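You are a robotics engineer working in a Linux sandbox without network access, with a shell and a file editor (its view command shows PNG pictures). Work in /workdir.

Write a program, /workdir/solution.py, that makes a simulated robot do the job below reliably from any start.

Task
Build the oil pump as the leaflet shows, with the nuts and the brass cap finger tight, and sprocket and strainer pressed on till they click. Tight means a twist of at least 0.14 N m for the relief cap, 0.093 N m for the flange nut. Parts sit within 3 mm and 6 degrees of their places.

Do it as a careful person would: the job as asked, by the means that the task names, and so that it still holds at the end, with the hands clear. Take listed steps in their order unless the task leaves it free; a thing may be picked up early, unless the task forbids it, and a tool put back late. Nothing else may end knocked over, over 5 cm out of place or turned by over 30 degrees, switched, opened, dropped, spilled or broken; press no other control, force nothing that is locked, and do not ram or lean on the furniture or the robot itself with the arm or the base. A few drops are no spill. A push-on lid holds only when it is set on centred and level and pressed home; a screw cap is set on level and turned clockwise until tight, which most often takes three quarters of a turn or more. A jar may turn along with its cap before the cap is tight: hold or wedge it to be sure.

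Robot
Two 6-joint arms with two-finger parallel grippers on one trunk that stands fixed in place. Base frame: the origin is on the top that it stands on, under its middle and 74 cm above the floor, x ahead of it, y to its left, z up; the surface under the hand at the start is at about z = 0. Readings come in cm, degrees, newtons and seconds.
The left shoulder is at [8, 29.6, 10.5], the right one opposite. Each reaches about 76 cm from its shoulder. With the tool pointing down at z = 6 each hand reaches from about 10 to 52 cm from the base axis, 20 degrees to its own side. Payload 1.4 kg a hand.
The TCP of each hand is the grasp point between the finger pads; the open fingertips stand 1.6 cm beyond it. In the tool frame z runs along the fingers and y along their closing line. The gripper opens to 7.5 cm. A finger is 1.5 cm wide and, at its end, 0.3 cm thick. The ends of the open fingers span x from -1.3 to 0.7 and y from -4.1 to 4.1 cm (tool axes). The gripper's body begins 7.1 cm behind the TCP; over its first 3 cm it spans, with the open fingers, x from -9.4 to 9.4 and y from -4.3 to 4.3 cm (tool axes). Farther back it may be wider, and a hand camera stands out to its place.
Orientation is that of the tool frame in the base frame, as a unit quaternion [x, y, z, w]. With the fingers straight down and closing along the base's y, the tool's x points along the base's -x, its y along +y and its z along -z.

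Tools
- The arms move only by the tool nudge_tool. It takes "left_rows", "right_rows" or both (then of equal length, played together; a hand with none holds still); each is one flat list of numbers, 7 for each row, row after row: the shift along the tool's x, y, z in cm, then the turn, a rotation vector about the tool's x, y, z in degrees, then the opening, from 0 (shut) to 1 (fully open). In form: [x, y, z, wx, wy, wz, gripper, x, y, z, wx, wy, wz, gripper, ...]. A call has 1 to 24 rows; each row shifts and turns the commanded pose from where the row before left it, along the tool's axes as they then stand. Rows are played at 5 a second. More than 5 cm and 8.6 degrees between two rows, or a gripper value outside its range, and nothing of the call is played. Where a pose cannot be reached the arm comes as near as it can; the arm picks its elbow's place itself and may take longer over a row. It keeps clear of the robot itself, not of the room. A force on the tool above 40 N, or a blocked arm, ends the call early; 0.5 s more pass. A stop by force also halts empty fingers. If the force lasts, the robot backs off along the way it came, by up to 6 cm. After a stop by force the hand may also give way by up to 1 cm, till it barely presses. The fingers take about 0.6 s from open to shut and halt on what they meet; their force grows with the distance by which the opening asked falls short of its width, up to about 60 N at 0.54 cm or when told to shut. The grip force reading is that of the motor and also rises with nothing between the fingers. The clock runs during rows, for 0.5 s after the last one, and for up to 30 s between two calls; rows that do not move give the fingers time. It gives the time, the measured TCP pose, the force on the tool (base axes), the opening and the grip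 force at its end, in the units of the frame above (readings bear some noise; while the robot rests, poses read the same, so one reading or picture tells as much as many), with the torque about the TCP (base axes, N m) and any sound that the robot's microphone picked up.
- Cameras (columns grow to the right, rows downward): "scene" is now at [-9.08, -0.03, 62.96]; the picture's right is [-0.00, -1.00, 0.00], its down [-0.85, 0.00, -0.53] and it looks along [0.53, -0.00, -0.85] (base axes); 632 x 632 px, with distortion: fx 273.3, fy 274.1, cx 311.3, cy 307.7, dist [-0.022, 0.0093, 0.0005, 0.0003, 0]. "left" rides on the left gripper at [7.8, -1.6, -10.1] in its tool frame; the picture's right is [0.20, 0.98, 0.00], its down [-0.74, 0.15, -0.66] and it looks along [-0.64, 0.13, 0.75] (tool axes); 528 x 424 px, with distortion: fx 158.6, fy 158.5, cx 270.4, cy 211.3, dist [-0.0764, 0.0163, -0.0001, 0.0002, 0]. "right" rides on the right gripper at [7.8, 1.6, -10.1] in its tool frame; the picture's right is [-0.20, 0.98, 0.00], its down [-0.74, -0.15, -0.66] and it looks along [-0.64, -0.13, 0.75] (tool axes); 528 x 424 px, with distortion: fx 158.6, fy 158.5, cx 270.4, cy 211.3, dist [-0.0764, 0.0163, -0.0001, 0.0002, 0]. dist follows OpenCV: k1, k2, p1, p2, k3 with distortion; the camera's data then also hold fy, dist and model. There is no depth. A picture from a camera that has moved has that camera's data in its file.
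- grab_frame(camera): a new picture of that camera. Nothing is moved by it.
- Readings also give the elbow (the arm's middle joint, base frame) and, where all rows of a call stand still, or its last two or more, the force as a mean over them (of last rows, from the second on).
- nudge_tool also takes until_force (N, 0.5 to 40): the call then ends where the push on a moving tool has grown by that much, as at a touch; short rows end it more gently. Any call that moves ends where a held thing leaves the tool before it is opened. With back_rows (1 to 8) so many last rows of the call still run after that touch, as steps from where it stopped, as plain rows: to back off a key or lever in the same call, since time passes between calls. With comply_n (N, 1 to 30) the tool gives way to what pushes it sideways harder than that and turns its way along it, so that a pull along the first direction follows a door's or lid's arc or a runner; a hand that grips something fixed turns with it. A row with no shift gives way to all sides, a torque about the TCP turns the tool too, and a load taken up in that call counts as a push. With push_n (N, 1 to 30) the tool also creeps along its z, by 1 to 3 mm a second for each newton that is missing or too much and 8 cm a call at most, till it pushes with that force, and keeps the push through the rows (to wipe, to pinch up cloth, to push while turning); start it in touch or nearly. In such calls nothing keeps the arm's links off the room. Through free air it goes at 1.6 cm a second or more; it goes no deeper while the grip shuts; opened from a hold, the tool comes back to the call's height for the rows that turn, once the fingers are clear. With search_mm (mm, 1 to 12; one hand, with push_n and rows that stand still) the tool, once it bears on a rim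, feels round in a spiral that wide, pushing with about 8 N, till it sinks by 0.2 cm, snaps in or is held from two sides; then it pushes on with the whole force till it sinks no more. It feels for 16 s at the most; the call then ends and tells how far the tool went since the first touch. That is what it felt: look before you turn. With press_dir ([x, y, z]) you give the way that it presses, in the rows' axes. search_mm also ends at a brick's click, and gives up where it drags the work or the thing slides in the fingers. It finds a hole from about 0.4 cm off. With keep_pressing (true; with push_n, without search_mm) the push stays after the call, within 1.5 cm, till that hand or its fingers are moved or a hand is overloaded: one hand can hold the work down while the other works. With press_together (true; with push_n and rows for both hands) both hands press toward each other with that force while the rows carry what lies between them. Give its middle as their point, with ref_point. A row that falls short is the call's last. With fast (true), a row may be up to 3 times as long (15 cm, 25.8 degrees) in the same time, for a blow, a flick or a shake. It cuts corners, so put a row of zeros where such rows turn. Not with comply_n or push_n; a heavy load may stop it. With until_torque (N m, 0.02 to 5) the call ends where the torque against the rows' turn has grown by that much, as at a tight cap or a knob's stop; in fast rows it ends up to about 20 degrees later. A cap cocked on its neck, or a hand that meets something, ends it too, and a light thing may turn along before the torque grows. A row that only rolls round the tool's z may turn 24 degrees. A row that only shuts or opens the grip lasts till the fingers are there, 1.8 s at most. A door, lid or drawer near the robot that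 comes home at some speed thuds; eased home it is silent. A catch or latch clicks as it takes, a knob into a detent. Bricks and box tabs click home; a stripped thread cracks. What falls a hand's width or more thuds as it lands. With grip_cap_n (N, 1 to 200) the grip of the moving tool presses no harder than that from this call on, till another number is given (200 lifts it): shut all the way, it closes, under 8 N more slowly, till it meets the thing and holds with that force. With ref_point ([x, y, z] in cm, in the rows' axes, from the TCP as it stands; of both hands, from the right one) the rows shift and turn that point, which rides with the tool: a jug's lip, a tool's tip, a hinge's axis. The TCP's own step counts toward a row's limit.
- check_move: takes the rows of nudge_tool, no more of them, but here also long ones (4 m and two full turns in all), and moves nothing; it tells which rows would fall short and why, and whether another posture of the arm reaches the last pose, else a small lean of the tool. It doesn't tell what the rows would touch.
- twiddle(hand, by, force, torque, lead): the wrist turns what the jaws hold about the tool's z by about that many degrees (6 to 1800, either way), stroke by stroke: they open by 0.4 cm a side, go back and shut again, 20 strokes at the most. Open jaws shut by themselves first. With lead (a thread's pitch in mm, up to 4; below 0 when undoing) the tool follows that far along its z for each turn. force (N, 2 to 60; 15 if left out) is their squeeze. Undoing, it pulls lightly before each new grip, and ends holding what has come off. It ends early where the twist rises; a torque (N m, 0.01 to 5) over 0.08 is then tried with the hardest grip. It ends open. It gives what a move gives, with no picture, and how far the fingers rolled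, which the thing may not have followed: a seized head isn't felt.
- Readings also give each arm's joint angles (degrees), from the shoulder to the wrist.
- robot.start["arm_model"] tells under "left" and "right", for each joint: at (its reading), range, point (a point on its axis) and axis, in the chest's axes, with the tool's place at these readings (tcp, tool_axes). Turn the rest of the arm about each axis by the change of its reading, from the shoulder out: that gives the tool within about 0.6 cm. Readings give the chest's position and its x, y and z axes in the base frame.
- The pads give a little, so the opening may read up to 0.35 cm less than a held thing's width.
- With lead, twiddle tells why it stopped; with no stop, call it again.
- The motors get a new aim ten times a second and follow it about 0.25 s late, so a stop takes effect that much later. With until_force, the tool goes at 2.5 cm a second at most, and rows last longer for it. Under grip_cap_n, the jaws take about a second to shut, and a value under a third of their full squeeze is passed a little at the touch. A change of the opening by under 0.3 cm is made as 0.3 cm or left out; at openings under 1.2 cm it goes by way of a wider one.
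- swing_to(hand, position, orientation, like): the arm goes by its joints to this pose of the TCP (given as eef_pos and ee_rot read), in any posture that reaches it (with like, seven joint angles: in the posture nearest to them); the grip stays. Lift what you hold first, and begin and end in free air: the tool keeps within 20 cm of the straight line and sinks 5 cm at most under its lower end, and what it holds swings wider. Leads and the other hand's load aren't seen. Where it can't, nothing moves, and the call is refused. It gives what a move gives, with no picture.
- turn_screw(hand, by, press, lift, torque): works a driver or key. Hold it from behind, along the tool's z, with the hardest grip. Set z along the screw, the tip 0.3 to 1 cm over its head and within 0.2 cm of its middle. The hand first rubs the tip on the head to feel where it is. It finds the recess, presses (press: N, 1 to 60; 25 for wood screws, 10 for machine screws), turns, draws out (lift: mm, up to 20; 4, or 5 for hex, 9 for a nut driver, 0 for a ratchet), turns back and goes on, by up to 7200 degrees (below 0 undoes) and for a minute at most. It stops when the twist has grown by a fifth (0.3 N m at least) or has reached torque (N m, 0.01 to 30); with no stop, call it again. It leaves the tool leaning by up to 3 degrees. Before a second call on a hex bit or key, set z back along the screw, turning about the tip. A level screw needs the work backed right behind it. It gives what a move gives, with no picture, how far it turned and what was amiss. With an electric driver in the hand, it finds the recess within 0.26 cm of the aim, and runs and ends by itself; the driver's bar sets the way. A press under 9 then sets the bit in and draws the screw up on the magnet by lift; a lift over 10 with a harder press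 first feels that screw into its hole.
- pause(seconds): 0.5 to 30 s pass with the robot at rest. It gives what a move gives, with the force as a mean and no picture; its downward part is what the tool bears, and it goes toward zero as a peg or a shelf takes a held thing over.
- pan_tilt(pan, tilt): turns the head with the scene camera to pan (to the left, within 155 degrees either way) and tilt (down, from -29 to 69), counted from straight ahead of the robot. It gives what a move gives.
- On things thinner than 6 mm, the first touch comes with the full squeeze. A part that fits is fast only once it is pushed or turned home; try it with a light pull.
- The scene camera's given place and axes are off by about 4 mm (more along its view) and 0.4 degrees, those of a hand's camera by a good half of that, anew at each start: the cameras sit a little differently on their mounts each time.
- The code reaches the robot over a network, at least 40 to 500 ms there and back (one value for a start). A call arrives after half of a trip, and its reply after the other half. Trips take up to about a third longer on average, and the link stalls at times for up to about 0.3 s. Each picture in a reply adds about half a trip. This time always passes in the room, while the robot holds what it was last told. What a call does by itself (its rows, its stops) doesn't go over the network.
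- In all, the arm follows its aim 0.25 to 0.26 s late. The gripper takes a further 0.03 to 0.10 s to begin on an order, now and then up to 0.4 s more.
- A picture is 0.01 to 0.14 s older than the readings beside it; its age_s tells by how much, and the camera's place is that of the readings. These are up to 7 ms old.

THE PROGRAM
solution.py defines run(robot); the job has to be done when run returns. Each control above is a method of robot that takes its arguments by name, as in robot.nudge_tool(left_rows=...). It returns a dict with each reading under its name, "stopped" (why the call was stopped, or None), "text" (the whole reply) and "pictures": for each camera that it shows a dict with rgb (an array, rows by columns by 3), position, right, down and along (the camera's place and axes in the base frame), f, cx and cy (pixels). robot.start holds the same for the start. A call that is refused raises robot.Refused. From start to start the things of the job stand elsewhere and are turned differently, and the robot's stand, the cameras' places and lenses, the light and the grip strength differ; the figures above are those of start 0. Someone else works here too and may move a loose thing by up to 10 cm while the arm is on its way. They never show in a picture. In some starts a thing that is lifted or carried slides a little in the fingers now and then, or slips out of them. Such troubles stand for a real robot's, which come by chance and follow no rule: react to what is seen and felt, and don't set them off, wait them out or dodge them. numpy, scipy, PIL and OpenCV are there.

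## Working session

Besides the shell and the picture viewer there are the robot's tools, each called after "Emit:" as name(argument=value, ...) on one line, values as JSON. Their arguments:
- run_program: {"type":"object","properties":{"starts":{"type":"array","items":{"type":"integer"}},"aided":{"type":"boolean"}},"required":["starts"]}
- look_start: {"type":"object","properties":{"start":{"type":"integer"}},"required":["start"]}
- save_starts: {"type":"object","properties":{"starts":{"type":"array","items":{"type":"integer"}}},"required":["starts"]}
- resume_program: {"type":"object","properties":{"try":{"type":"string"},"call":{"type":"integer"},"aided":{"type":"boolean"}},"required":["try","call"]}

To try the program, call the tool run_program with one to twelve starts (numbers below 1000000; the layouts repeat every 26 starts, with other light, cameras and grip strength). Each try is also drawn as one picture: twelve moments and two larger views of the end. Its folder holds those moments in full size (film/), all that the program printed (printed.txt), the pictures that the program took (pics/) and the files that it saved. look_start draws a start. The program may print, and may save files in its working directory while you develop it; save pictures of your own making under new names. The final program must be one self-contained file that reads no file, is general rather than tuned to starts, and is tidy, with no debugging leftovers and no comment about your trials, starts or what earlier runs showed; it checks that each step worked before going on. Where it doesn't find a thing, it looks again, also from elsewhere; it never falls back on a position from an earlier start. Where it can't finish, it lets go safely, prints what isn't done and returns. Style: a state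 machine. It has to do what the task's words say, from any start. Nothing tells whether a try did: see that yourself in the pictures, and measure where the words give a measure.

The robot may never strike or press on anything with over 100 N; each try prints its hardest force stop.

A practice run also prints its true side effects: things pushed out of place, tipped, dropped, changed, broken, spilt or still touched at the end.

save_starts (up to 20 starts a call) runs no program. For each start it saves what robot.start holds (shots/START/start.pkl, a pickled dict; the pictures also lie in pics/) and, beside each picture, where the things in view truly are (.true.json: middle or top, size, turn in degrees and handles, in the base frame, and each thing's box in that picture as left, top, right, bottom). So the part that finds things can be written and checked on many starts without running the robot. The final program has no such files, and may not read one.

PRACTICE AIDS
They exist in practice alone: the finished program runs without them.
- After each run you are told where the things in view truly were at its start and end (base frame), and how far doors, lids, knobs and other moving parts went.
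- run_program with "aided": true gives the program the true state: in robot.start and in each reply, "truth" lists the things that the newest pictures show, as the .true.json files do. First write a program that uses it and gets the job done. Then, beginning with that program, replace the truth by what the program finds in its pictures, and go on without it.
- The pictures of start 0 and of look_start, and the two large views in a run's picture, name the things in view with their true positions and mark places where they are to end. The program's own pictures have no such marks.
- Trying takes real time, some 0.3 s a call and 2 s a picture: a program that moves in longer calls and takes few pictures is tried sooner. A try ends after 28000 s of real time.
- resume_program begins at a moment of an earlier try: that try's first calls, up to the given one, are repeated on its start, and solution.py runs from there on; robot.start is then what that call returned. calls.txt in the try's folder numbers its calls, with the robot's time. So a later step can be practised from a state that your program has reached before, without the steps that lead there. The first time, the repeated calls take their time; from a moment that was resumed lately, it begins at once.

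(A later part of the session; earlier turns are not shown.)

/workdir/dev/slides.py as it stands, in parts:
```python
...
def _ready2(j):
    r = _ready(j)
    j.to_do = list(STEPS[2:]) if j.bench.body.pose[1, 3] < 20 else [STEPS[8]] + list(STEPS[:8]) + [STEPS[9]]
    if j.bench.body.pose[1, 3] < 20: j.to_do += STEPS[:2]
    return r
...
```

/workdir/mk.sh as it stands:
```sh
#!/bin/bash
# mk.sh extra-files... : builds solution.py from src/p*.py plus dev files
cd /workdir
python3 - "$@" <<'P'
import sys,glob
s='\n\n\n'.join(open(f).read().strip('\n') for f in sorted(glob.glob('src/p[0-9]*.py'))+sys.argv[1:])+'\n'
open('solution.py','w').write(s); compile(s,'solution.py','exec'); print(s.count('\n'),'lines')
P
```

Emit:
run_program(starts=[1033,19,45,71,149,175,25,51,77,181], aided=true)

```text
start 1033: the program ran to its end; ended at 215 s after 160 calls; force stops 0; side effects: none; picture: runs/042_start1033/film.png
truly, at the start (base frame, cm): long shaft gear middle [36.2, 71.1, 3.7], turned 72.0 degrees; short shaft gear middle [34.5, 65.3, 2.4], turned -180.0 degrees; pump cover middle [22.7, 41.5, 1.1], turned -71.0 degrees; relief piston middle [47.7, 14.6, 2.1], turned 126.0 degrees; relief spring middle [37.5, 17.4, 1.3], turned 105.0 degrees; flange nut middle [41.0, 22.6, 0.6], turned 147.0 degrees; flange nut middle [33.7, 18.8, 0.6], turned -124.0 degrees; flange nut middle [21.2, 20.7, 0.6], turned -33.0 degrees; relief cap middle [36.8, 3.2, 1.5], turned -163.0 degrees; drive sprocket middle [59.2, 73.4, 0.7], turned 172.0 degrees; oil strainer middle [25.7, 56.2, 1.6], turned -120.0 degrees; leaflet middle [63.3, 30.4, 13.3], turned -84.0 degrees; engine oil bottle middle [73.0, -20.0, 10.2], turned -89.0 degrees
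truly, at the end (base frame, cm): long shaft gear middle [36.2, 71.1, 3.7], turned 72.0 degrees; short shaft gear middle [34.5, 65.3, 2.4], turned -180.0 degrees; pump cover middle [22.7, 41.5, 1.1], turned -71.0 degrees; relief piston middle [47.7, 14.6, 2.1], turned 126.0 degrees; relief spring middle [37.5, 17.4, 1.3], turned 105.0 degrees; flange nut middle [41.0, 22.6, 0.6], turned 147.0 degrees; flange nut middle [33.7, 18.8, 0.6], turned -124.0 degrees; flange nut middle [21.2, 20.7, 0.6], turned -33.0 degrees; relief cap middle [36.8, 3.2, 1.5], turned -163.0 degrees; drive sprocket middle [59.2, 73.4, 0.7], turned 172.0 degrees; oil strainer middle [25.7, 56.2, 1.6], turned -120.0 degrees; leaflet middle [63.3, 30.4, 13.3], turned -84.0 degrees
Not done: relief cap, long shaft gear, short shaft gear, pump cover, flange nut, flange nut, flange nut, relief piston, relief spring, drive sprocket

start 19: the program ran to its end; ended at 182 s after 172 calls; force stops 0; side effects: none; picture: runs/042_start19/film.png
truly, at the start (base frame, cm): long shaft gear middle [36.2, 71.1, 3.7], turned 72.0 degrees; short shaft gear middle [34.5, 65.3, 2.4], turned -180.0 degrees; pump cover middle [22.7, 41.5, 1.1], turned -71.0 degrees; relief piston middle [47.7, 14.6, 2.1], turned 126.0 degrees; relief spring middle [37.5, 17.4, 1.3], turned 105.0 degrees; flange nut middle [41.0, 22.6, 0.6], turned 147.0 degrees; flange nut middle [33.7, 18.8, 0.6], turned -124.0 degrees; flange nut middle [21.2, 20.7, 0.6], turned -33.0 degrees; relief cap middle [36.8, 3.2, 1.5], turned -163.0 degrees; drive sprocket middle [59.2, 73.4, 0.7], turned 172.0 degrees; oil strainer middle [25.7, 56.2, 1.6], turned -120.0 degrees; leaflet middle [63.3, 30.4, 13.3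], turned -84.0 degrees; engine oil bottle middle [73.0, -20.0, 10.2], turned -89.0 degrees
truly, at the end (base frame, cm): long shaft gear middle [36.2, 71.1, 3.7], turned 72.0 degrees; short shaft gear middle [34.5, 65.3, 2.4], turned -180.0 degrees; pump cover middle [22.7, 41.5, 1.1], turned -71.0 degrees; relief piston middle [47.7, 14.6, 2.1], turned 126.0 degrees; relief spring middle [37.5, 17.4, 1.3], turned 105.0 degrees; flange nut middle [41.0, 22.6, 0.6], turned 147.0 degrees; flange nut middle [33.7, 18.8, 0.6], turned -124.0 degrees; flange nut middle [21.2, 20.7, 0.6], turned -33.0 degrees; relief cap middle [36.8, 3.2, 1.5], turned -163.0 degrees; drive sprocket middle [59.2, 73.4, 0.7], turned 172.0 degrees; oil strainer middle [25.7, 56.2, 1.6], turned -120.0 degrees; leaflet middle [63.3, 30.4, 13.3], turned -84.0 degrees
Not done: relief cap, long shaft gear, short shaft gear, pump cover, flange nut, flange nut, flange nut, relief piston, relief spring, drive sprocket

start 45: the program ran to its end; ended at 202 s after 164 calls; force stops 0; side effects: none; picture: runs/042_start45/film.png
truly, at the start (base frame, cm): long shaft gear middle [36.2, 71.1, 3.7], turned 72.0 degrees; short shaft gear middle [34.5, 65.3, 2.4], turned -180.0 degrees; pump cover middle [22.7, 41.5, 1.1], turned -71.0 degrees; relief piston middle [47.7, 14.6, 2.1], turned 126.0 degrees; relief spring middle [37.5, 17.4, 1.3], turned 105.0 degrees; flange nut middle [41.0, 22.6, 0.6], turned 147.0 degrees; flange nut middle [33.7, 18.8, 0.6], turned -124.0 degrees; flange nut middle [21.2, 20.7, 0.6], turned -33.0 degrees; relief cap middle [36.8, 3.2, 1.5], turned -163.0 degrees; drive sprocket middle [59.2, 73.4, 0.7], turned 172.0 degrees; oil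 strainer middle [25.7, 56.2, 1.6], turned -120.0 degrees; leaflet middle [63.3, 30.4, 13.3], turned -84.0 degrees; engine oil bottle middle [73.0, -20.0, 10.2], turned -89.0 degrees
truly, at the end (base frame, cm): short shaft gear middle [34.5, 65.3, 2.4], turned -180.0 degrees; pump cover middle [22.7, 41.5, 1.1], turned -71.0 degrees; relief piston middle [47.7, 14.6, 2.1], turned 126.0 degrees; relief spring middle [37.5, 17.4, 1.3], turned 105.0 degrees; flange nut middle [41.0, 22.6, 0.6], turned 147.0 degrees; flange nut middle [33.7, 18.8, 0.6], turned -124.0 degrees; flange nut middle [21.2, 20.7, 0.6], turned -33.0 degrees; relief cap middle [36.8, 3.2, 1.5], turned -163.0 degrees; drive sprocket middle [59.2, 73.4, 0.7], turned 172.0 degrees; oil strainer middle [25.7, 56.2, 1.6], turned -120.0 degrees; leaflet middle [63.3, 30.4, 13.3], turned -84.0 degrees
Not done: relief cap, long shaft gear, short shaft gear, pump cover, flange nut, flange nut, flange nut, relief piston, relief spring, drive sprocket

start 71: the program ran to its end; ended at 266 s after 200 calls; force stops 0; side effects: none; picture: runs/042_start71/film.png
truly, at the start (base frame, cm): long shaft gear middle [36.2, 71.1, 3.7], turned 72.0 degrees; short shaft gear middle [34.5, 65.3, 2.4], turned -180.0 degrees; pump cover middle [22.7, 41.5, 1.1], turned -71.0 degrees; relief piston middle [47.7, 14.6, 2.1], turned 126.0 degrees; relief spring middle [37.5, 17.4, 1.3], turned 105.0 degrees; flange nut middle [41.0, 22.6, 0.6], turned 147.0 degrees; flange nut middle [33.7, 18.8, 0.6], turned -124.0 degrees; flange nut middle [21.2, 20.7, 0.6], turned -33.0 degrees; relief cap middle [36.8, 3.2, 1.5], turned -163.0 degrees; drive sprocket middle [59.2, 73.4, 0.7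], turned 172.0 degrees; oil strainer middle [25.7, 56.2, 1.6], turned -120.0 degrees; leaflet middle [63.3, 30.4, 13.3], turned -84.0 degrees; engine oil bottle middle [73.0, -20.0, 10.2], turned -89.0 degrees
truly, at the end (base frame, cm): long shaft gear middle [36.2, 71.1, 3.7], turned 72.0 degrees; short shaft gear middle [34.5, 65.3, 2.4], turned -180.0 degrees; pump cover middle [22.7, 41.5, 1.1], turned -71.0 degrees; relief piston middle [47.7, 14.6, 2.1], turned 126.0 degrees; relief spring middle [37.5, 17.4, 1.3], turned 105.0 degrees; flange nut middle [41.0, 22.6, 0.6], turned 147.0 degrees; flange nut middle [33.7, 18.8, 0.6], turned -124.0 degrees; flange nut middle [21.2, 20.7, 0.6], turned -33.0 degrees; relief cap middle [37.7, 9.9, 1.5], turned -164.0 degrees; drive sprocket middle [59.2, 73.4, 0.7], turned 172.0 degrees; oil strainer middle [25.7, 56.2, 1.6], turned -120.0 degrees; leaflet middle [63.3, 30.4, 13.3], turned -84.0 degrees
Not done: relief cap, long shaft gear, short shaft gear, pump cover, flange nut, flange nut, flange nut, relief piston, relief spring, drive sprocket

start 149: the program ran to its end; ended at 191 s after 159 calls; force stops 0; side effects: none; picture: runs/042_start149/film.png
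truly, at the start (base frame, cm): long shaft gear middle [36.2, 71.1, 3.7], turned 72.0 degrees; short shaft gear middle [34.5, 65.3, 2.4], turned -180.0 degrees; pump cover middle [22.7, 41.5, 1.1], turned -71.0 degrees; relief piston middle [47.7, 14.6, 2.1], turned 126.0 degrees; relief spring middle [37.5, 17.4, 1.3], turned 105.0 degrees; flange nut middle [41.0, 22.6, 0.6], turned 147.0 degrees; flange nut middle [33.7, 18.8, 0.6], turned -124.0 degrees; flange nut middle [21.2, 20.7, 0.6], turned -33.0 degrees; relief cap middle [36.8, 3.2, 1.5], turned -163.0 degrees; drive sprocket middle [59.2, 73.4, 0.7], turned 172.0 degrees; oil strainer middle [25.7, 56.2, 1.6], turned -120.0 degrees; leaflet middle [63.3, 30.4, 13.3], turned -84.0 degrees; engine oil bottle middle [73.0, -20.0, 10.2], turned -89.0 degrees
truly, at the end (base frame, cm): short shaft gear middle [34.5, 65.3, 2.4], turned -180.0 degrees; pump cover middle [22.7, 41.5, 1.1], turned -71.0 degrees; relief piston middle [47.7, 14.6, 2.1], turned 126.0 degrees; relief spring middle [37.5, 17.4, 1.3], turned 105.0 degrees; flange nut middle [41.0, 22.6, 0.6], turned 147.0 degrees; flange nut middle [33.7, 18.8, 0.6], turned -124.0 degrees; flange nut middle [21.2, 20.7, 0.6], turned -33.0 degrees; relief cap middle [36.8, 3.2, 1.5], turned -163.0 degrees; drive sprocket middle [59.2, 73.4, 0.7], turned 172.0 degrees; oil strainer middle [25.7, 56.2, 1.6], turned -120.0 degrees; leaflet middle [63.3, 30.4, 13.3], turned -84.0 degrees
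Not done: relief cap, long shaft gear, short shaft gear, pump cover, flange nut, flange nut, flange nut, relief piston, relief spring, drive sprocket

start 175: the program ran to its end; ended at 199 s after 156 calls; force stops 0; side effects: none; picture: runs/042_start175/film.png
truly, at the start (base frame, cm): long shaft gear middle [36.2, 71.1, 3.7], turned 72.0 degrees; short shaft gear middle [34.5, 65.3, 2.4], turned -180.0 degrees; pump cover middle [22.7, 41.5, 1.1], turned -71.0 degrees; relief piston middle [47.7, 14.6, 2.1], turned 126.0 degrees; relief spring middle [37.5, 17.4, 1.3], turned 105.0 degrees; flange nut middle [41.0, 22.6, 0.6], turned 147.0 degrees; flange nut middle [33.7, 18.8, 0.6], turned -124.0 degrees; flange nut middle [21.2, 20.7, 0.6], turned -33.0 degrees; relief cap middle [36.8, 3.2, 1.5], turned -163.0 degrees; drive sprocket middle [59.2, 73.4, 0.7], turned 172.0 degrees; oil strainer middle [25.7, 56.2, 1.6], turned -120.0 degrees; leaflet middle [63.3, 30.4, 13.3], turned -84.0 degrees; engine oil bottle middle [73.0, -20.0, 10.2], turned -89.0 degrees
truly, at the end (base frame, cm): long shaft gear middle [36.2, 71.1, 3.7], turned 72.0 degrees; short shaft gear middle [34.5, 65.3, 2.4], turned -180.0 degrees; pump cover middle [22.7, 41.5, 1.1], turned -71.0 degrees; relief piston middle [47.7, 14.6, 2.1], turned 126.0 degrees; relief spring middle [37.5, 17.4, 1.3], turned 105.0 degrees; flange nut middle [41.0, 22.6, 0.6], turned 147.0 degrees; flange nut middle [33.7, 18.8, 0.6], turned -124.0 degrees; flange nut middle [21.2, 20.7, 0.6], turned -33.0 degrees; relief cap middle [36.8, 3.2, 1.5], turned -163.0 degrees; drive sprocket middle [59.2, 73.4, 0.7], turned 172.0 degrees; oil strainer middle [25.7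, 56.2, 1.6], turned -120.0 degrees; leaflet middle [63.3, 30.4, 13.3], turned -84.0 degrees
Not done: relief cap, long shaft gear, short shaft gear, pump cover, flange nut, flange nut, flange nut, relief piston, relief spring, drive sprocket

start 25: the program ran to its end; ended at 224 s after 192 calls; force stops 0; side effects: none; picture: runs/042_start25/film.png
truly, at the start (base frame, cm): long shaft gear middle [45.0, 26.0, 3.7], turned -137.0 degrees; short shaft gear middle [55.2, 33.6, 2.4], turned 79.0 degrees; pump cover middle [72.5, 7.7, 1.1], turned -176.0 degrees; relief piston middle [20.8, 10.0, 2.1], turned 172.0 degrees; relief spring middle [24.6, -8.6, 1.3], turned 19.0 degrees; flange nut middle [0.9, -13.4, 0.6], turned -166.0 degrees; flange nut middle [39.9, -12.0, 0.6], turned 18.0 degrees; flange nut middle [43.6, -9.0, 0.6], turned -27.0 degrees; relief cap middle [30.1, 13.7, 1.5], turned -53.0 degrees; drive sprocket middle [62.2, 38.8, 0.7], turned -133.0 degrees; oil strainer middle [45.7, -3.0, 2.1], turned 145.0 degrees; leaflet middle [52.4, -20.6, 13.3], turned -133.0 degrees; engine oil bottle middle [19.8, -62.2, 10.2], turned -134.0 degrees
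truly, at the end (base frame, cm): long shaft gear middle [45.0, 26.0, 3.7], turned -137.0 degrees; short shaft gear middle [55.2, 33.6, 2.4], turned 79.0 degrees; pump cover middle [68.2, 7.0, 1.1], turned 173.0 degrees; relief piston middle [20.8, 10.0, 2.1], turned 172.0 degrees; relief spring middle [24.6, -8.6, 1.3], turned 19.0 degrees; flange nut middle [0.9, -13.4, 0.6], turned -166.0 degrees; flange nut middle [39.9, -12.0, 0.6], turned 18.0 degrees; flange nut middle [43.6, -9.0, 0.6], turned -27.0 degrees; relief cap middle [30.1, 13.7, 1.5], turned -53.0 degrees; drive sprocket middle [62.2, 38.8, 0.7], turned -133.0 degrees; oil strainer middle [45.7, -3.0, 2.1], turned 145.0 degrees; engine oil bottle middle [19.8, -62.2, 10.2], turned -134.0 degrees
Not done: pump cover, flange nut, flange nut, flange nut, relief piston, relief spring, relief cap, drive sprocket, oil strainer, long shaft gear, short shaft gear

start 51: the program ran to its end; ended at 285 s after 217 calls; force stops 0; side effects: none; picture: runs/042_start51/film.png
truly, at the start (base frame, cm): long shaft gear middle [45.0, 26.0, 3.7], turned -137.0 degrees; short shaft gear middle [55.2, 33.6, 2.4], turned 79.0 degrees; pump cover middle [72.5, 7.7, 1.1], turned -176.0 degrees; relief piston middle [20.8, 10.0, 2.1], turned 172.0 degrees; relief spring middle [24.6, -8.6, 1.3], turned 19.0 degrees; flange nut middle [0.9, -13.4, 0.6], turned -166.0 degrees; flange nut middle [39.9, -12.0, 0.6], turned 18.0 degrees; flange nut middle [43.6, -9.0, 0.6], turned -27.0 degrees; relief cap middle [30.1, 13.7, 1.5], turned -53.0 degrees; drive sprocket middle [62.2, 38.8, 0.7], turned -133.0 degrees; oil strainer middle [45.7, -3.0, 2.1], turned 145.0 degrees; leaflet middle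 [52.4, -20.6, 13.3], turned -133.0 degrees; engine oil bottle middle [19.8, -62.2, 10.2], turned -134.0 degrees
truly, at the end (base frame, cm): long shaft gear middle [45.0, 26.0, 3.7], turned -137.0 degrees; short shaft gear middle [55.2, 33.6, 2.4], turned 79.0 degrees; pump cover middle [66.7, 6.9, 1.1], turned 168.0 degrees; relief piston middle [20.8, 10.0, 2.1], turned 172.0 degrees; relief spring middle [24.6, -8.6, 1.3], turned 19.0 degrees; flange nut middle [0.9, -13.4, 0.6], turned -166.0 degrees; flange nut middle [39.9, -12.0, 0.6], turned 18.0 degrees; flange nut middle [43.6, -9.0, 0.6], turned -27.0 degrees; relief cap middle [30.1, 13.7, 1.5], turned -53.0 degrees; drive sprocket middle [62.2, 38.8, 0.7], turned -133.0 degrees; oil strainer middle [45.7, -3.0, 2.1], turned 145.0 degrees; engine oil bottle middle [19.8, -62.2, 10.2], turned -134.0 degrees
Not done: pump cover, flange nut, flange nut, flange nut, relief piston, relief spring, relief cap, drive sprocket, oil strainer, long shaft gear, short shaft gear

start 77: the program ran to its end; ended at 388 s after 247 calls; force stops 0; side effects: none; picture: runs/042_start77/film.png
truly, at the start (base frame, cm): long shaft gear middle [45.0, 26.0, 3.7], turned -137.0 degrees; short shaft gear middle [55.2, 33.6, 2.4], turned 79.0 degrees; pump cover middle [72.5, 7.7, 1.1], turned -176.0 degrees; relief piston middle [20.8, 10.0, 2.1], turned 172.0 degrees; relief spring middle [24.6, -8.6, 1.3], turned 19.0 degrees; flange nut middle [0.9, -13.4, 0.6], turned -166.0 degrees; flange nut middle [39.9, -12.0, 0.6], turned 18.0 degrees; flange nut middle [43.6, -9.0, 0.6], turned -27.0 degrees; relief cap middle [30.1, 13.7, 1.5], turned -53.0 degrees; drive sprocket middle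 [62.2, 38.8, 0.7], turned -133.0 degrees; oil strainer middle [45.7, -3.0, 2.1], turned 145.0 degrees; leaflet middle [52.4, -20.6, 13.3], turned -133.0 degrees; engine oil bottle middle [19.8, -62.2, 10.2], turned -134.0 degrees
truly, at the end (base frame, cm): long shaft gear middle [45.0, 26.0, 3.7], turned -137.0 degrees; short shaft gear middle [55.2, 33.6, 2.4], turned 79.0 degrees; pump cover middle [63.3, 8.1, 1.1], turned -174.0 degrees; relief piston middle [20.8, 10.0, 2.1], turned 172.0 degrees; relief spring middle [24.6, -8.6, 1.3], turned 19.0 degrees; flange nut middle [0.9, -13.4, 0.6], turned -166.0 degrees; flange nut middle [39.9, -12.0, 0.6], turned 18.0 degrees; flange nut middle [43.6, -9.0, 0.6], turned -27.0 degrees; relief cap middle [30.1, 13.7, 1.5], turned -53.0 degrees; drive sprocket middle [62.2, 38.8, 0.7], turned -133.0 degrees; oil strainer middle [45.7, -3.0, 2.1], turned 145.0 degrees; engine oil bottle middle [19.8, -62.2, 10.2], turned -134.0 degrees
Not done: pump cover, flange nut, flange nut, flange nut, relief piston, relief spring, relief cap, drive sprocket, oil strainer, long shaft gear, short shaft gear

start 181: the program ran to its end; ended at 264 s after 226 calls; force stops 0; side effects: none; picture: runs/042_start181/film.png
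truly, at the start (base frame, cm): long shaft gear middle [45.0, 26.0, 3.7], turned -137.0 degrees; short shaft gear middle [55.2, 33.6, 2.4], turned 79.0 degrees; pump cover middle [72.5, 7.7, 1.1], turned -176.0 degrees; relief piston middle [20.8, 10.0, 2.1], turned 172.0 degrees; relief spring middle [24.6, -8.6, 1.3], turned 19.0 degrees; flange nut middle [0.9, -13.4, 0.6], turned -166.0 degrees; flange nut middle [39.9, -12.0, 0.6], turned 18.0 degrees; flange nut middle [43.6, -9.0, 0.6], turned -27.0 degrees; relief cap middle [30.1, 13.7, 1.5], turned -53.0 degrees; drive sprocket middle [62.2, 38.8, 0.7], turned -133.0 degrees; oil strainer middle [45.7, -3.0, 2.1], turned 145.0 degrees; leaflet middle [52.4, -20.6, 13.3], turned -133.0 degrees; engine oil bottle middle [19.8, -62.2, 10.2], turned -134.0 degrees
truly, at the end (base frame, cm): long shaft gear middle [45.0, 26.0, 3.7], turned -137.0 degrees; short shaft gear middle [55.2, 33.6, 2.4], turned 79.0 degrees; pump cover middle [62.5, 7.4, 1.1], turned -179.0 degrees; relief piston middle [20.8, 10.0, 2.1], turned 172.0 degrees; relief spring middle [24.6, -8.6, 1.3], turned 19.0 degrees; flange nut middle [0.9, -13.4, 0.6], turned -166.0 degrees; flange nut middle [39.9, -12.0, 0.6], turned 18.0 degrees; flange nut middle [43.6, -9.0, 0.6], turned -27.0 degrees; relief cap middle [30.1, 13.7, 1.5], turned -53.0 degrees; drive sprocket middle [62.2, 38.8, 0.7], turned -133.0 degrees; oil strainer middle [45.7, -3.0, 2.1], turned 145.0 degrees; engine oil bottle middle [19.8, -62.2, 10.2], turned -134.0 degrees
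Not done: pump cover, flange nut, flange nut, flange nut, relief piston, relief spring, relief cap, drive sprocket, oil strainer, long shaft gear, short shaft gear
```

```bash
cd /workdir && sed -i 's/\[STEPS\[8\]\] + list(STEPS\[:8\]) + \[STEPS\[9\]\]/[STEPS[9]] + list(STEPS[:9]) + [STEPS[10]]/' dev/slides.py && ./mk.sh dev/trace.py dev/slides.py; for s in 25 51 77 181; do echo $s; grep -h -E "TIP|END [0-9.]+ lag|slid |  grasp|  bear" runs/042_start$s/trace.txt | cut -c1-190; done
```

```text
2715 lines
25
[29 30]    bearings True [0.84, 0.84, 0.84, 0.84, 0.84] [0.2, 0.31, -0.13, -2.13, -1.03, 0.73]
[44 46]    bearings True [0.19, 0.8, 0.8, 0.8, 0.8] [-0.3, -0.5, 0.44, -3.21, -1.33, -0.95]
[122 130]    bearings False [0.0, 0.0] [0.0, 0.0, 0.0, 0.0, 0.0, 0.0]
[134 148]    bearings False [0.0, 0.0] [0.0, 0.0, 0.0, 0.0, 0.0, 0.0]
[138 151]    bearings False [0.0, 0.0] [0.0, 0.0, 0.0, 0.0, 0.0, 0.0]
[154 178]    bearings False [0.0, 0.0] [0.0, 0.0, 0.0, 0.0, 0.0, 0.0]
[158 182]    bearings False [0.0, 0.0] [0.0, 0.0, 0.0, 0.0, 0.0, 0.0]
[160 184]   grasp left lean 44.87 w 0.0 0.0 merit -4.01 q [15.0, 64.0, 44.0, 30.0, 89.0, 87.0] [17.0, 45.0, 80.0, 13.0, 90.0, 89.0] to [64.41, 7.67, -0.01]
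[169 195]     bear 4.0 3.65 [-1.1, -1.5, 2.3, -0.02]
[170 196]     bear 4.0 3.62 [0.9, 0.3, 3.7, 0.03]
[171 197]     bear 4.0 3.64 [0.6, 1.0, 4.6, 0.0]
[172 197]    TIP down 0.72 330 [0.41, 0.14, 0.22] tipz 2.58 lag [1.75, -0.75, 4.17] [0.6, 1.0, 4.6, 0.0] ('T', [72.5, 7.7, 1.1], -176.0, 0)
[173 201]    END 0.92 lag [2.01, -0.35, 2.53] [8.5, -1.5, 2.3, -0.02]
[176 204]    slid [72.47, 7.76, 1.09] [65.47, 7.76, 1.09] ('T', [68.2, 7.0, 1.1], 173.0, 0)
[184 213]    bearings False [0.0, 0.0] [0.0, 0.0, 0.0, 0.0, 0.0, 0.0]
[188 216]    bearings False [0.0, 0.0] [0.0, 0.0, 0.0, 0.0, 0.0, 0.0]
[190 218]   grasp left lean 45.0 w 2.35 4.15 merit -10.82 q [23.0, 64.0, 38.0, 36.0, 103.0, 12.0] [76.0, -31.0, 154.0, 46.0, 135.0, 71.0] to [18.94, 17.0, 0.0]
51
[29 32]    bearings True [0.28, 0.76, 0.76, 0.76, 0.76] [0.57, 0.16, 0.0, -1.97, -1.14, 0.76]
[44 51]    bearings True [0.2, 0.82, 0.82, 0.82, 0.82] [0.13, -0.66, 0.38, -3.05, -1.16, -0.65]
[138 166]    bearings False [0.0, 0.0] [0.0, 0.0, 0.0, 0.0, 0.0, 0.0]
[146 178]    bearings False [0.0, 0.0] [0.0, 0.0, 0.0, 0.0, 0.0, 0.0]
[158 203]    bearings False [0.57, 0.57, 0.59, 0.59, 0.57] [0.0, 0.0, 0.0, 0.0, 0.0, 0.0]
[162 207]    bearings False [0.0, 0.0] [0.0, 0.0, 0.0, 0.0, 0.0, 0.0]
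[166 210]    bearings False [0.0, 0.0] [0.0, 0.0, 0.0, 0.0, 0.0, 0.0]
[182 238]    bearings False [0.0, 0.0] [0.0, 0.0, 0.0, 0.0, 0.0, 0.0]
[186 242]    bearings False [0.0, 0.0] [0.0, 0.0, 0.0, 0.0, 0.0, 0.0]
[188 245]   grasp left lean 45.13 w 0.0 0.0 merit -4.16 q [15.0, 65.0, 43.0, 31.0, 89.0, 87.0] [17.0, 45.0, 79.0, 13.0, 90.0, 89.0] to [64.87, 7.51, -0.02]
[194 254]     bear 4.0 3.36 [-10.0, 2.3, 3.0, -0.04]
[195 255]     bear 4.0 3.39 [-6.3, 2.4, 3.8, -0.01]
[196 256]     bear 4.0 3.42 [-2.9, 0.6, 3.0, 0.01]
[197 256]    TIP down 0.73 326 [0.15, 0.11, 0.15] tipz 2.37 lag [1.77, -0.72, 4.14] [-2.9, 0.6, 3.0, 0.01] ('T', [72.5, 7.7, 1.1], -176.0, 0)
[198 260]    END 2.13 lag [2.64, -0.51, 3.89] [5.7, -2.0, 2.7, 0.02]
[201 263]    slid [72.92, 7.6, 1.07] [65.92, 7.6, 1.07] ('T', [66.7, 6.9, 1.1], 168.0, 0)
[209 273]    bearings False [0.0, 0.0] [0.0, 0.0, 0.0, 0.0, 0.0, 0.0]
[213 276]    bearings False [0.0, 0.0] [0.0, 0.0, 0.0, 0.0, 0.0, 0.0]
[215 279]   grasp left lean 45.0 w 2.35 4.15 merit -1.34 q [23.0, 62.0, 43.0, 34.0, 99.0, 8.0] [76.0, -5.0, 140.0, 9.0, 118.0, 31.0] to [19.15, -0.37, 0.0]
77
[29 41]    bearings True [0.33, 0.8, 0.8, 0.8, 0.8] [0.53, 0.37, -0.04, -1.72, -1.36, 0.61]
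[44 63]    bearings True [0.29, 0.82, 0.82, 0.82, 0.82] [0.1, -0.42, 0.42, -3.3, -1.37, -0.75]
[120 180]    bearings False [0.0, 0.0] [0.0, 0.0, 0.0, 0.0, 0.0, 0.0]
[132 197]    bearings False [0.69] [0.0, 0.0, 0.0, 0.0, 0.0, 0.0]
[138 208]    bearings False [0.0, 0.0] [0.0, 0.0, 0.0, 0.0, 0.0, 0.0]
[142 213]    bearings False [0.0, 0.0] [0.0, 0.0, 0.0, 0.0, 0.0, 0.0]
[150 224]    bearings False [0.0, 0.0] [0.0, 0.0, 0.0, 0.0, 0.0, 0.0]
[158 239]    bearings False [0.0, 0.0] [0.0, 0.0, 0.0, 0.0, 0.0, 0.0]
[182 289]    bearings False [0.0, 0.0] [0.0, 0.0, 0.0, 0.0, 0.0, 0.0]
[186 293]    bearings False [0.0, 0.0] [0.0, 0.0, 0.0, 0.0, 0.0, 0.0]
[188 297]   grasp left lean 44.94 w 0.0 0.0 merit -3.87 q [15.0, 63.0, 45.0, 29.0, 89.0, 87.0] [17.0, 44.0, 81.0, 13.0, 90.0, 89.0] to [64.5, 7.92, -0.04]
[197 312]     bear 4.0 3.59 [-5.1, 1.0, 2.6, 0.0]
[198 313]     bear 4.0 3.57 [2.5, -0.1, 5.3, -0.04]
[199 314]     bear 4.0 3.53 [1.4, -0.7, 5.9, 0.01]
[200 314]    TIP down 0.72 331 [0.36, 0.22, 0.18] tipz 2.47 lag [1.71, -0.87, 4.09] [1.4, -0.7, 5.9, 0.01] ('T', [72.6, 7.7, 1.1], -176.0, 0)
[201 319]    END 0.03 lag [1.58, -0.18, 1.71] [4.5, -1.1, 0.9, 0.03]
[204 323]    slid [72.56, 8.0, 1.07] [65.56, 8.0, 1.07] ('T', [69.4, 7.8, 1.1], -174.0, 0)
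[212 335]    bearings False [0.0, 0.0] [0.0, 0.0, 0.0, 0.0, 0.0, 0.0]
[216 339]    bearings False [0.0, 0.0] [0.0, 0.0, 0.0, 0.0, 0.0, 0.0]
[218 343]   grasp left lean 49.92 w 0.0 0.0 merit -3.21 q [21.0, 57.0, 54.0, 22.0, 92.0, 1.0] [24.0, 40.0, 84.0, 9.0, 94.0, 3.0] to [61.47, 7.97, -0.03]
[225 354]     bear 5.0 3.17 [5.2, -3.5, 5.2, -0.04]
[226 356]     bear 5.0 3.18 [7.3, -1.1, 5.3, -0.03]
[227 357]     bear 5.0 3.14 [5.7, -1.3, 5.0, -0.09]
[228 357]    TIP down 0.69 298 [0.13, 0.03, 0.02] tipz 2.06 lag [2.33, -0.9, 4.45] [5.7, -1.3, 5.0, -0.09] ('T', [69.3, 7.8, 1.1], -174.0, 0)
[229 362]    END 2.01 lag [3.34, -0.66, 4.37] [4.3, 0.3, 4.6, -0.01]
[232 366]    slid [69.52, 8.09, 1.07] [62.52, 8.09, 1.07] ('T', [63.3, 8.1, 1.1], -174.0, 0)
[239 373]    bearings False [0.0, 0.0] [0.0, 0.0, 0.0, 0.0, 0.0, 0.0]
[243 377]    bearings False [0.0, 0.0] [0.0, 0.0, 0.0, 0.0, 0.0, 0.0]
[245 381]   grasp left lean 37.5 w 2.35 4.15 merit -8.8 q [26.0, 59.0, 43.0, 47.0, 110.0, 26.0] [69.0, -31.0, 152.0, 47.0, 126.0, 65.0] to [18.94, 16.99, 0.0]
181
[29 27]    bearings True [0.31, 0.82, 0.82, 0.82, 0.82] [0.53, 0.25, -0.04, -1.94, -1.16, 1.12]
[44 43]    bearings True [0.22, 0.79, 0.79, 0.79, 0.79] [0.01, -0.55, 0.46, -3.13, -1.09, -0.41]
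[130 137]    bearings False [0.0, 0.0] [0.0, 0.0, 0.0, 0.0, 0.0, 0.0]
[134 150]    bearings False [0.0, 0.0] [0.0, 0.0, 0.0, 0.0, 0.0, 0.0]
[138 152]    bearings False [0.0, 0.0] [0.0, 0.0, 0.0, 0.0, 0.0, 0.0]
[159 191]    bearings False [0.0, 0.0] [0.0, 0.0, 0.0, 0.0, 0.0, 0.0]
[163 194]    bearings False [0.0, 0.0] [0.0, 0.0, 0.0, 0.0, 0.0, 0.0]
[165 197]   grasp left lean 44.86 w 0.0 0.0 merit -4.01 q [15.0, 64.0, 44.0, 30.0, 89.0, 87.0] [17.0, 45.0, 80.0, 13.0, 90.0, 89.0] to [64.65, 7.79, -0.02]
[174 207]     bear 4.0 3.65 [3.3, -0.2, 4.4, 0.02]
[175 208]     bear 4.0 3.63 [6.6, -1.6, 4.1, 0.0]
[176 209]     bear 4.0 3.6 [-2.8, 0.4, 3.5, -0.04]
[177 209]    TIP down 0.73 345 [0.34, 0.39, 0.28] tipz 2.55 lag [1.73, -0.7, 4.13] [-2.8, 0.4, 3.5, -0.04] ('T', [72.5, 7.7, 1.1], -176.0, 0)
[178 213]    END 0.9 lag [1.93, -0.36, 2.51] [8.0, -2.3, 1.2, -0.01]
[181 215]    slid [72.71, 7.89, 1.08] [65.71, 7.89, 1.08] ('T', [68.2, 7.3, 1.1], 179.0, 0)
[189 223]    bearings False [0.0, 0.0] [0.0, 0.0, 0.0, 0.0, 0.0, 0.0]
[193 226]    bearings False [0.0, 0.0] [0.0, 0.0, 0.0, 0.0, 0.0, 0.0]
[195 229]   grasp left lean 34.86 w 0.0 0.0 merit -3.12 q [16.0, 61.0, 43.0, 44.0, 89.0, 86.0] [19.0, 41.0, 79.0, 28.0, 90.0, 88.0] to [60.38, 7.46, -0.02]
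[204 239]     bear 5.0 3.75 [-4.0, -0.1, 4.6, 0.01]
[205 240]     bear 5.0 3.75 [-10.3, 3.0, 4.4, -0.07]
[206 240]     bear 5.0 3.8 [2.4, -0.4, 5.5, -0.01]
[207 240]    TIP down 0.75 353 [0.46, 0.42, 0.22] tipz 2.57 lag [2.01, -0.87, 4.23] [2.4, -0.4, 5.5, -0.01] ('T', [68.3, 7.3, 1.1], 179.0, 0)
[208 244]    END 2.22 lag [3.05, -0.57, 3.86] [5.2, -1.9, 3.9, 0.01]
[211 247]    slid [68.44, 7.47, 1.08] [61.44, 7.47, 1.08] ('T', [62.5, 7.4, 1.1], -179.0, 0)
[218 253]    bearings False [0.47, 0.0, 0.0, 0.0, 0.0] [0.0, 0.0, 0.0, 0.0, 0.0, 0.0]
[222 256]    bearings False [0.0, 0.0] [0.0, 0.0, 0.0, 0.0, 0.0, 0.0]
[224 259]   grasp left lean 37.5 w 2.35 4.15 merit -1.58 q [25.0, 61.0, 40.0, 47.0, 108.0, 22.0] [74.0, -1.0, 133.0, 20.0, 114.0, 33.0] to [19.12, -0.41, 0.0]
```

Emit:
run_program(starts=[1033,19,45,71,149], aided=true)

```text
start 1033: the program ran to its end; ended at 473 s after 357 calls; force stops 0; side effects: none; picture: runs/043_start1033/film.png
truly, at the start (base frame, cm): long shaft gear middle [36.2, 71.1, 3.7], turned 72.0 degrees; short shaft gear middle [34.5, 65.3, 2.4], turned -180.0 degrees; pump cover middle [22.7, 41.5, 1.1], turned -71.0 degrees; relief piston middle [47.7, 14.6, 2.1], turned 126.0 degrees; relief spring middle [37.5, 17.4, 1.3], turned 105.0 degrees; flange nut middle [41.0, 22.6, 0.6], turned 147.0 degrees; flange nut middle [33.7, 18.8, 0.6], turned -124.0 degrees; flange nut middle [21.2, 20.7, 0.6], turned -33.0 degrees; relief cap middle [36.8, 3.2, 1.5], turned -163.0 degrees; drive sprocket middle [59.2, 73.4, 0.7], turned 172.0 degrees; oil strainer middle [25.7, 56.2, 1.6], turned -120.0 degrees; leaflet middle [63.3, 30.4, 13.3], turned -84.0 degrees; engine oil bottle middle [73.0, -20.0, 10.2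], turned -89.0 degrees
truly, at the end (base frame, cm): long shaft gear middle [36.2, 71.1, 3.7], turned 72.0 degrees; short shaft gear middle [34.5, 65.3, 2.4], turned -180.0 degrees; pump cover middle [22.7, 41.5, 1.1], turned -71.0 degrees; relief piston middle [47.7, 14.6, 2.1], turned 126.0 degrees; relief spring middle [37.5, 17.4, 1.3], turned 105.0 degrees; flange nut middle [41.0, 22.6, 0.6], turned 147.0 degrees; flange nut middle [33.7, 18.8, 0.6], turned -124.0 degrees; flange nut middle [21.2, 20.7, 0.6], turned -33.0 degrees; relief cap middle [36.8, 3.2, 1.5], turned -163.0 degrees; drive sprocket middle [56.7, 68.7, 0.7], turned 173.0 degrees; oil strainer middle [25.7, 56.2, 1.6], turned -120.0 degrees
Not done: drive sprocket, long shaft gear, short shaft gear, pump cover, flange nut, flange nut, flange nut, relief piston, relief spring, relief cap, oil strainer

start 19: the program ran to its end; ended at 209 s after 207 calls; force stops 0; side effects: none; picture: runs/043_start19/film.png
truly, at the start (base frame, cm): long shaft gear middle [36.2, 71.1, 3.7], turned 72.0 degrees; short shaft gear middle [34.5, 65.3, 2.4], turned -180.0 degrees; pump cover middle [22.7, 41.5, 1.1], turned -71.0 degrees; relief piston middle [47.7, 14.6, 2.1], turned 126.0 degrees; relief spring middle [37.5, 17.4, 1.3], turned 105.0 degrees; flange nut middle [41.0, 22.6, 0.6], turned 147.0 degrees; flange nut middle [33.7, 18.8, 0.6], turned -124.0 degrees; flange nut middle [21.2, 20.7, 0.6], turned -33.0 degrees; relief cap middle [36.8, 3.2, 1.5], turned -163.0 degrees; drive sprocket middle [59.2, 73.4, 0.7], turned 172.0 degrees; oil strainer middle [25.7, 56.2, 1.6], turned -120.0 degrees; leaflet middle [63.3, 30.4, 13.3], turned -84.0 degrees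; engine oil bottle middle [73.0, -20.0, 10.2], turned -89.0 degrees
truly, at the end (base frame, cm): long shaft gear middle [36.2, 71.1, 3.7], turned 72.0 degrees; short shaft gear middle [34.5, 65.3, 2.4], turned -180.0 degrees; pump cover middle [22.7, 41.5, 1.1], turned -71.0 degrees; relief piston middle [47.7, 14.6, 2.1], turned 126.0 degrees; relief spring middle [37.5, 17.4, 1.3], turned 105.0 degrees; flange nut middle [41.0, 22.6, 0.6], turned 147.0 degrees; flange nut middle [33.7, 18.8, 0.6], turned -124.0 degrees; flange nut middle [21.2, 20.7, 0.6], turned -33.0 degrees; relief cap middle [36.8, 3.2, 1.5], turned -163.0 degrees; drive sprocket middle [59.3, 67.7, 0.7], turned 176.0 degrees; oil strainer middle [25.7, 56.2, 1.6], turned -120.0 degrees
Setback in SLIDE: the drive sprocket is no longer where it was seen
Not done: drive sprocket, long shaft gear, short shaft gear, pump cover, flange nut, flange nut, flange nut, relief piston, relief spring, relief cap, oil strainer

start 45: the program ran to its end; ended at 197 s after 171 calls; force stops 0; side effects: none; picture: runs/043_start45/film.png
truly, at the start (base frame, cm): long shaft gear middle [36.2, 71.1, 3.7], turned 72.0 degrees; short shaft gear middle [34.5, 65.3, 2.4], turned -180.0 degrees; pump cover middle [22.7, 41.5, 1.1], turned -71.0 degrees; relief piston middle [47.7, 14.6, 2.1], turned 126.0 degrees; relief spring middle [37.5, 17.4, 1.3], turned 105.0 degrees; flange nut middle [41.0, 22.6, 0.6], turned 147.0 degrees; flange nut middle [33.7, 18.8, 0.6], turned -124.0 degrees; flange nut middle [21.2, 20.7, 0.6], turned -33.0 degrees; relief cap middle [36.8, 3.2, 1.5], turned -163.0 degrees; drive sprocket middle [59.2, 73.4, 0.7], turned 172.0 degrees;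 oil strainer middle [25.7, 56.2, 1.6], turned -120.0 degrees; leaflet middle [63.3, 30.4, 13.3], turned -84.0 degrees; engine oil bottle middle [73.0, -20.0, 10.2], turned -89.0 degrees
truly, at the end (base frame, cm): long shaft gear middle [36.2, 71.1, 3.7], turned 72.0 degrees; short shaft gear middle [34.5, 65.3, 2.4], turned -180.0 degrees; pump cover middle [22.7, 41.5, 1.1], turned -71.0 degrees; relief piston middle [47.7, 14.6, 2.1], turned 126.0 degrees; relief spring middle [37.5, 17.4, 1.3], turned 105.0 degrees; flange nut middle [41.0, 22.6, 0.6], turned 147.0 degrees; flange nut middle [33.7, 18.8, 0.6], turned -124.0 degrees; flange nut middle [21.2, 20.7, 0.6], turned -33.0 degrees; relief cap middle [36.8, 3.2, 1.5], turned -163.0 degrees; drive sprocket middle [57.5, 69.3, 0.7], turned 172.0 degrees; oil strainer middle [25.7, 56.2, 1.6], turned -120.0 degrees
Not done: drive sprocket, long shaft gear, short shaft gear, pump cover, flange nut, flange nut, flange nut, relief piston, relief spring, relief cap, oil strainer

start 71: the program ran to its end; ended at 279 s after 225 calls; force stops 0; side effects: none; picture: runs/043_start71/film.png
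truly, at the start (base frame, cm): long shaft gear middle [36.2, 71.1, 3.7], turned 72.0 degrees; short shaft gear middle [34.5, 65.3, 2.4], turned -180.0 degrees; pump cover middle [22.7, 41.5, 1.1], turned -71.0 degrees; relief piston middle [47.7, 14.6, 2.1], turned 126.0 degrees; relief spring middle [37.5, 17.4, 1.3], turned 105.0 degrees; flange nut middle [41.0, 22.6, 0.6], turned 147.0 degrees; flange nut middle [33.7, 18.8, 0.6], turned -124.0 degrees; flange nut middle [21.2, 20.7, 0.6], turned -33.0 degrees; relief cap middle [36.8, 3.2, 1.5], turned -163.0 degrees; drive sprocket middle [59.2, 73.4, 0.7], turned 172.0 degrees; oil strainer middle [25.7, 56.2, 1.6], turned -120.0 degrees; leaflet middle [63.3, 30.4, 13.3], turned -84.0 degrees; engine oil bottle middle [73.0, -20.0, 10.2], turned -89.0 degrees
truly, at the end (base frame, cm): long shaft gear middle [36.2, 71.1, 3.7], turned 72.0 degrees; short shaft gear middle [34.5, 65.3, 2.4], turned -180.0 degrees; pump cover middle [22.7, 41.5, 1.1], turned -71.0 degrees; relief piston middle [47.7, 14.6, 2.1], turned 126.0 degrees; relief spring middle [37.5, 17.4, 1.3], turned 105.0 degrees; flange nut middle [41.0, 22.6, 0.6], turned 147.0 degrees; flange nut middle [33.7, 18.8, 0.6], turned -124.0 degrees; flange nut middle [21.2, 20.7, 0.6], turned -33.0 degrees; relief cap middle [36.8, 3.2, 1.5], turned -163.0 degrees; drive sprocket middle [55.6, 65.0, 0.7], turned 175.0 degrees; oil strainer middle [25.7, 56.2, 1.6], turned -120.0 degrees
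Not done: drive sprocket, long shaft gear, short shaft gear, pump cover, flange nut, flange nut, flange nut, relief piston, relief spring, relief cap, oil strainer

start 149: the program ran to its end; ended at 434 s after 377 calls; force stops 0; side effects: none; picture: runs/043_start149/film.png
truly, at the start (base frame, cm): long shaft gear middle [36.2, 71.1, 3.7], turned 72.0 degrees; short shaft gear middle [34.5, 65.3, 2.4], turned -180.0 degrees; pump cover middle [22.7, 41.5, 1.1], turned -71.0 degrees; relief piston middle [47.7, 14.6, 2.1], turned 126.0 degrees; relief spring middle [37.5, 17.4, 1.3], turned 105.0 degrees; flange nut middle [41.0, 22.6, 0.6], turned 147.0 degrees; flange nut middle [33.7, 18.8, 0.6], turned -124.0 degrees; flange nut middle [21.2, 20.7, 0.6], turned -33.0 degrees; relief cap middle [36.8, 3.2, 1.5], turned -163.0 degrees; drive sprocket middle [59.2, 73.4, 0.7], turned 172.0 degrees; oil strainer middle [25.7, 56.2, 1.6], turned -120.0 degrees; leaflet middle [63.3, 30.4, 13.3], turned -84.0 degrees; engine oil bottle middle [73.0, -20.0, 10.2], turned -89.0 degrees
truly, at the end (base frame, cm): long shaft gear middle [36.2, 71.1, 3.7], turned 72.0 degrees; short shaft gear middle [34.5, 65.3, 2.4], turned -180.0 degrees; pump cover middle [22.7, 41.5, 1.1], turned -71.0 degrees; relief piston middle [47.7, 14.6, 2.1], turned 126.0 degrees; relief spring middle [37.5, 17.4, 1.3], turned 105.0 degrees; flange nut middle [41.0, 22.6, 0.6], turned 147.0 degrees; flange nut middle [33.7, 18.8, 0.6], turned -124.0 degrees; flange nut middle [21.2, 20.7, 0.6], turned -33.0 degrees; relief cap middle [36.8, 3.2, 1.5], turned -163.0 degrees; drive sprocket middle [56.1, 67.1, 0.7], turned 144.0 degrees; oil strainer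 middle [25.7, 56.2, 1.6], turned -120.0 degrees
Not done: drive sprocket, long shaft gear, short shaft gear, pump cover, flange nut, flange nut, flange nut, relief piston, relief spring, relief cap, oil strainer
```

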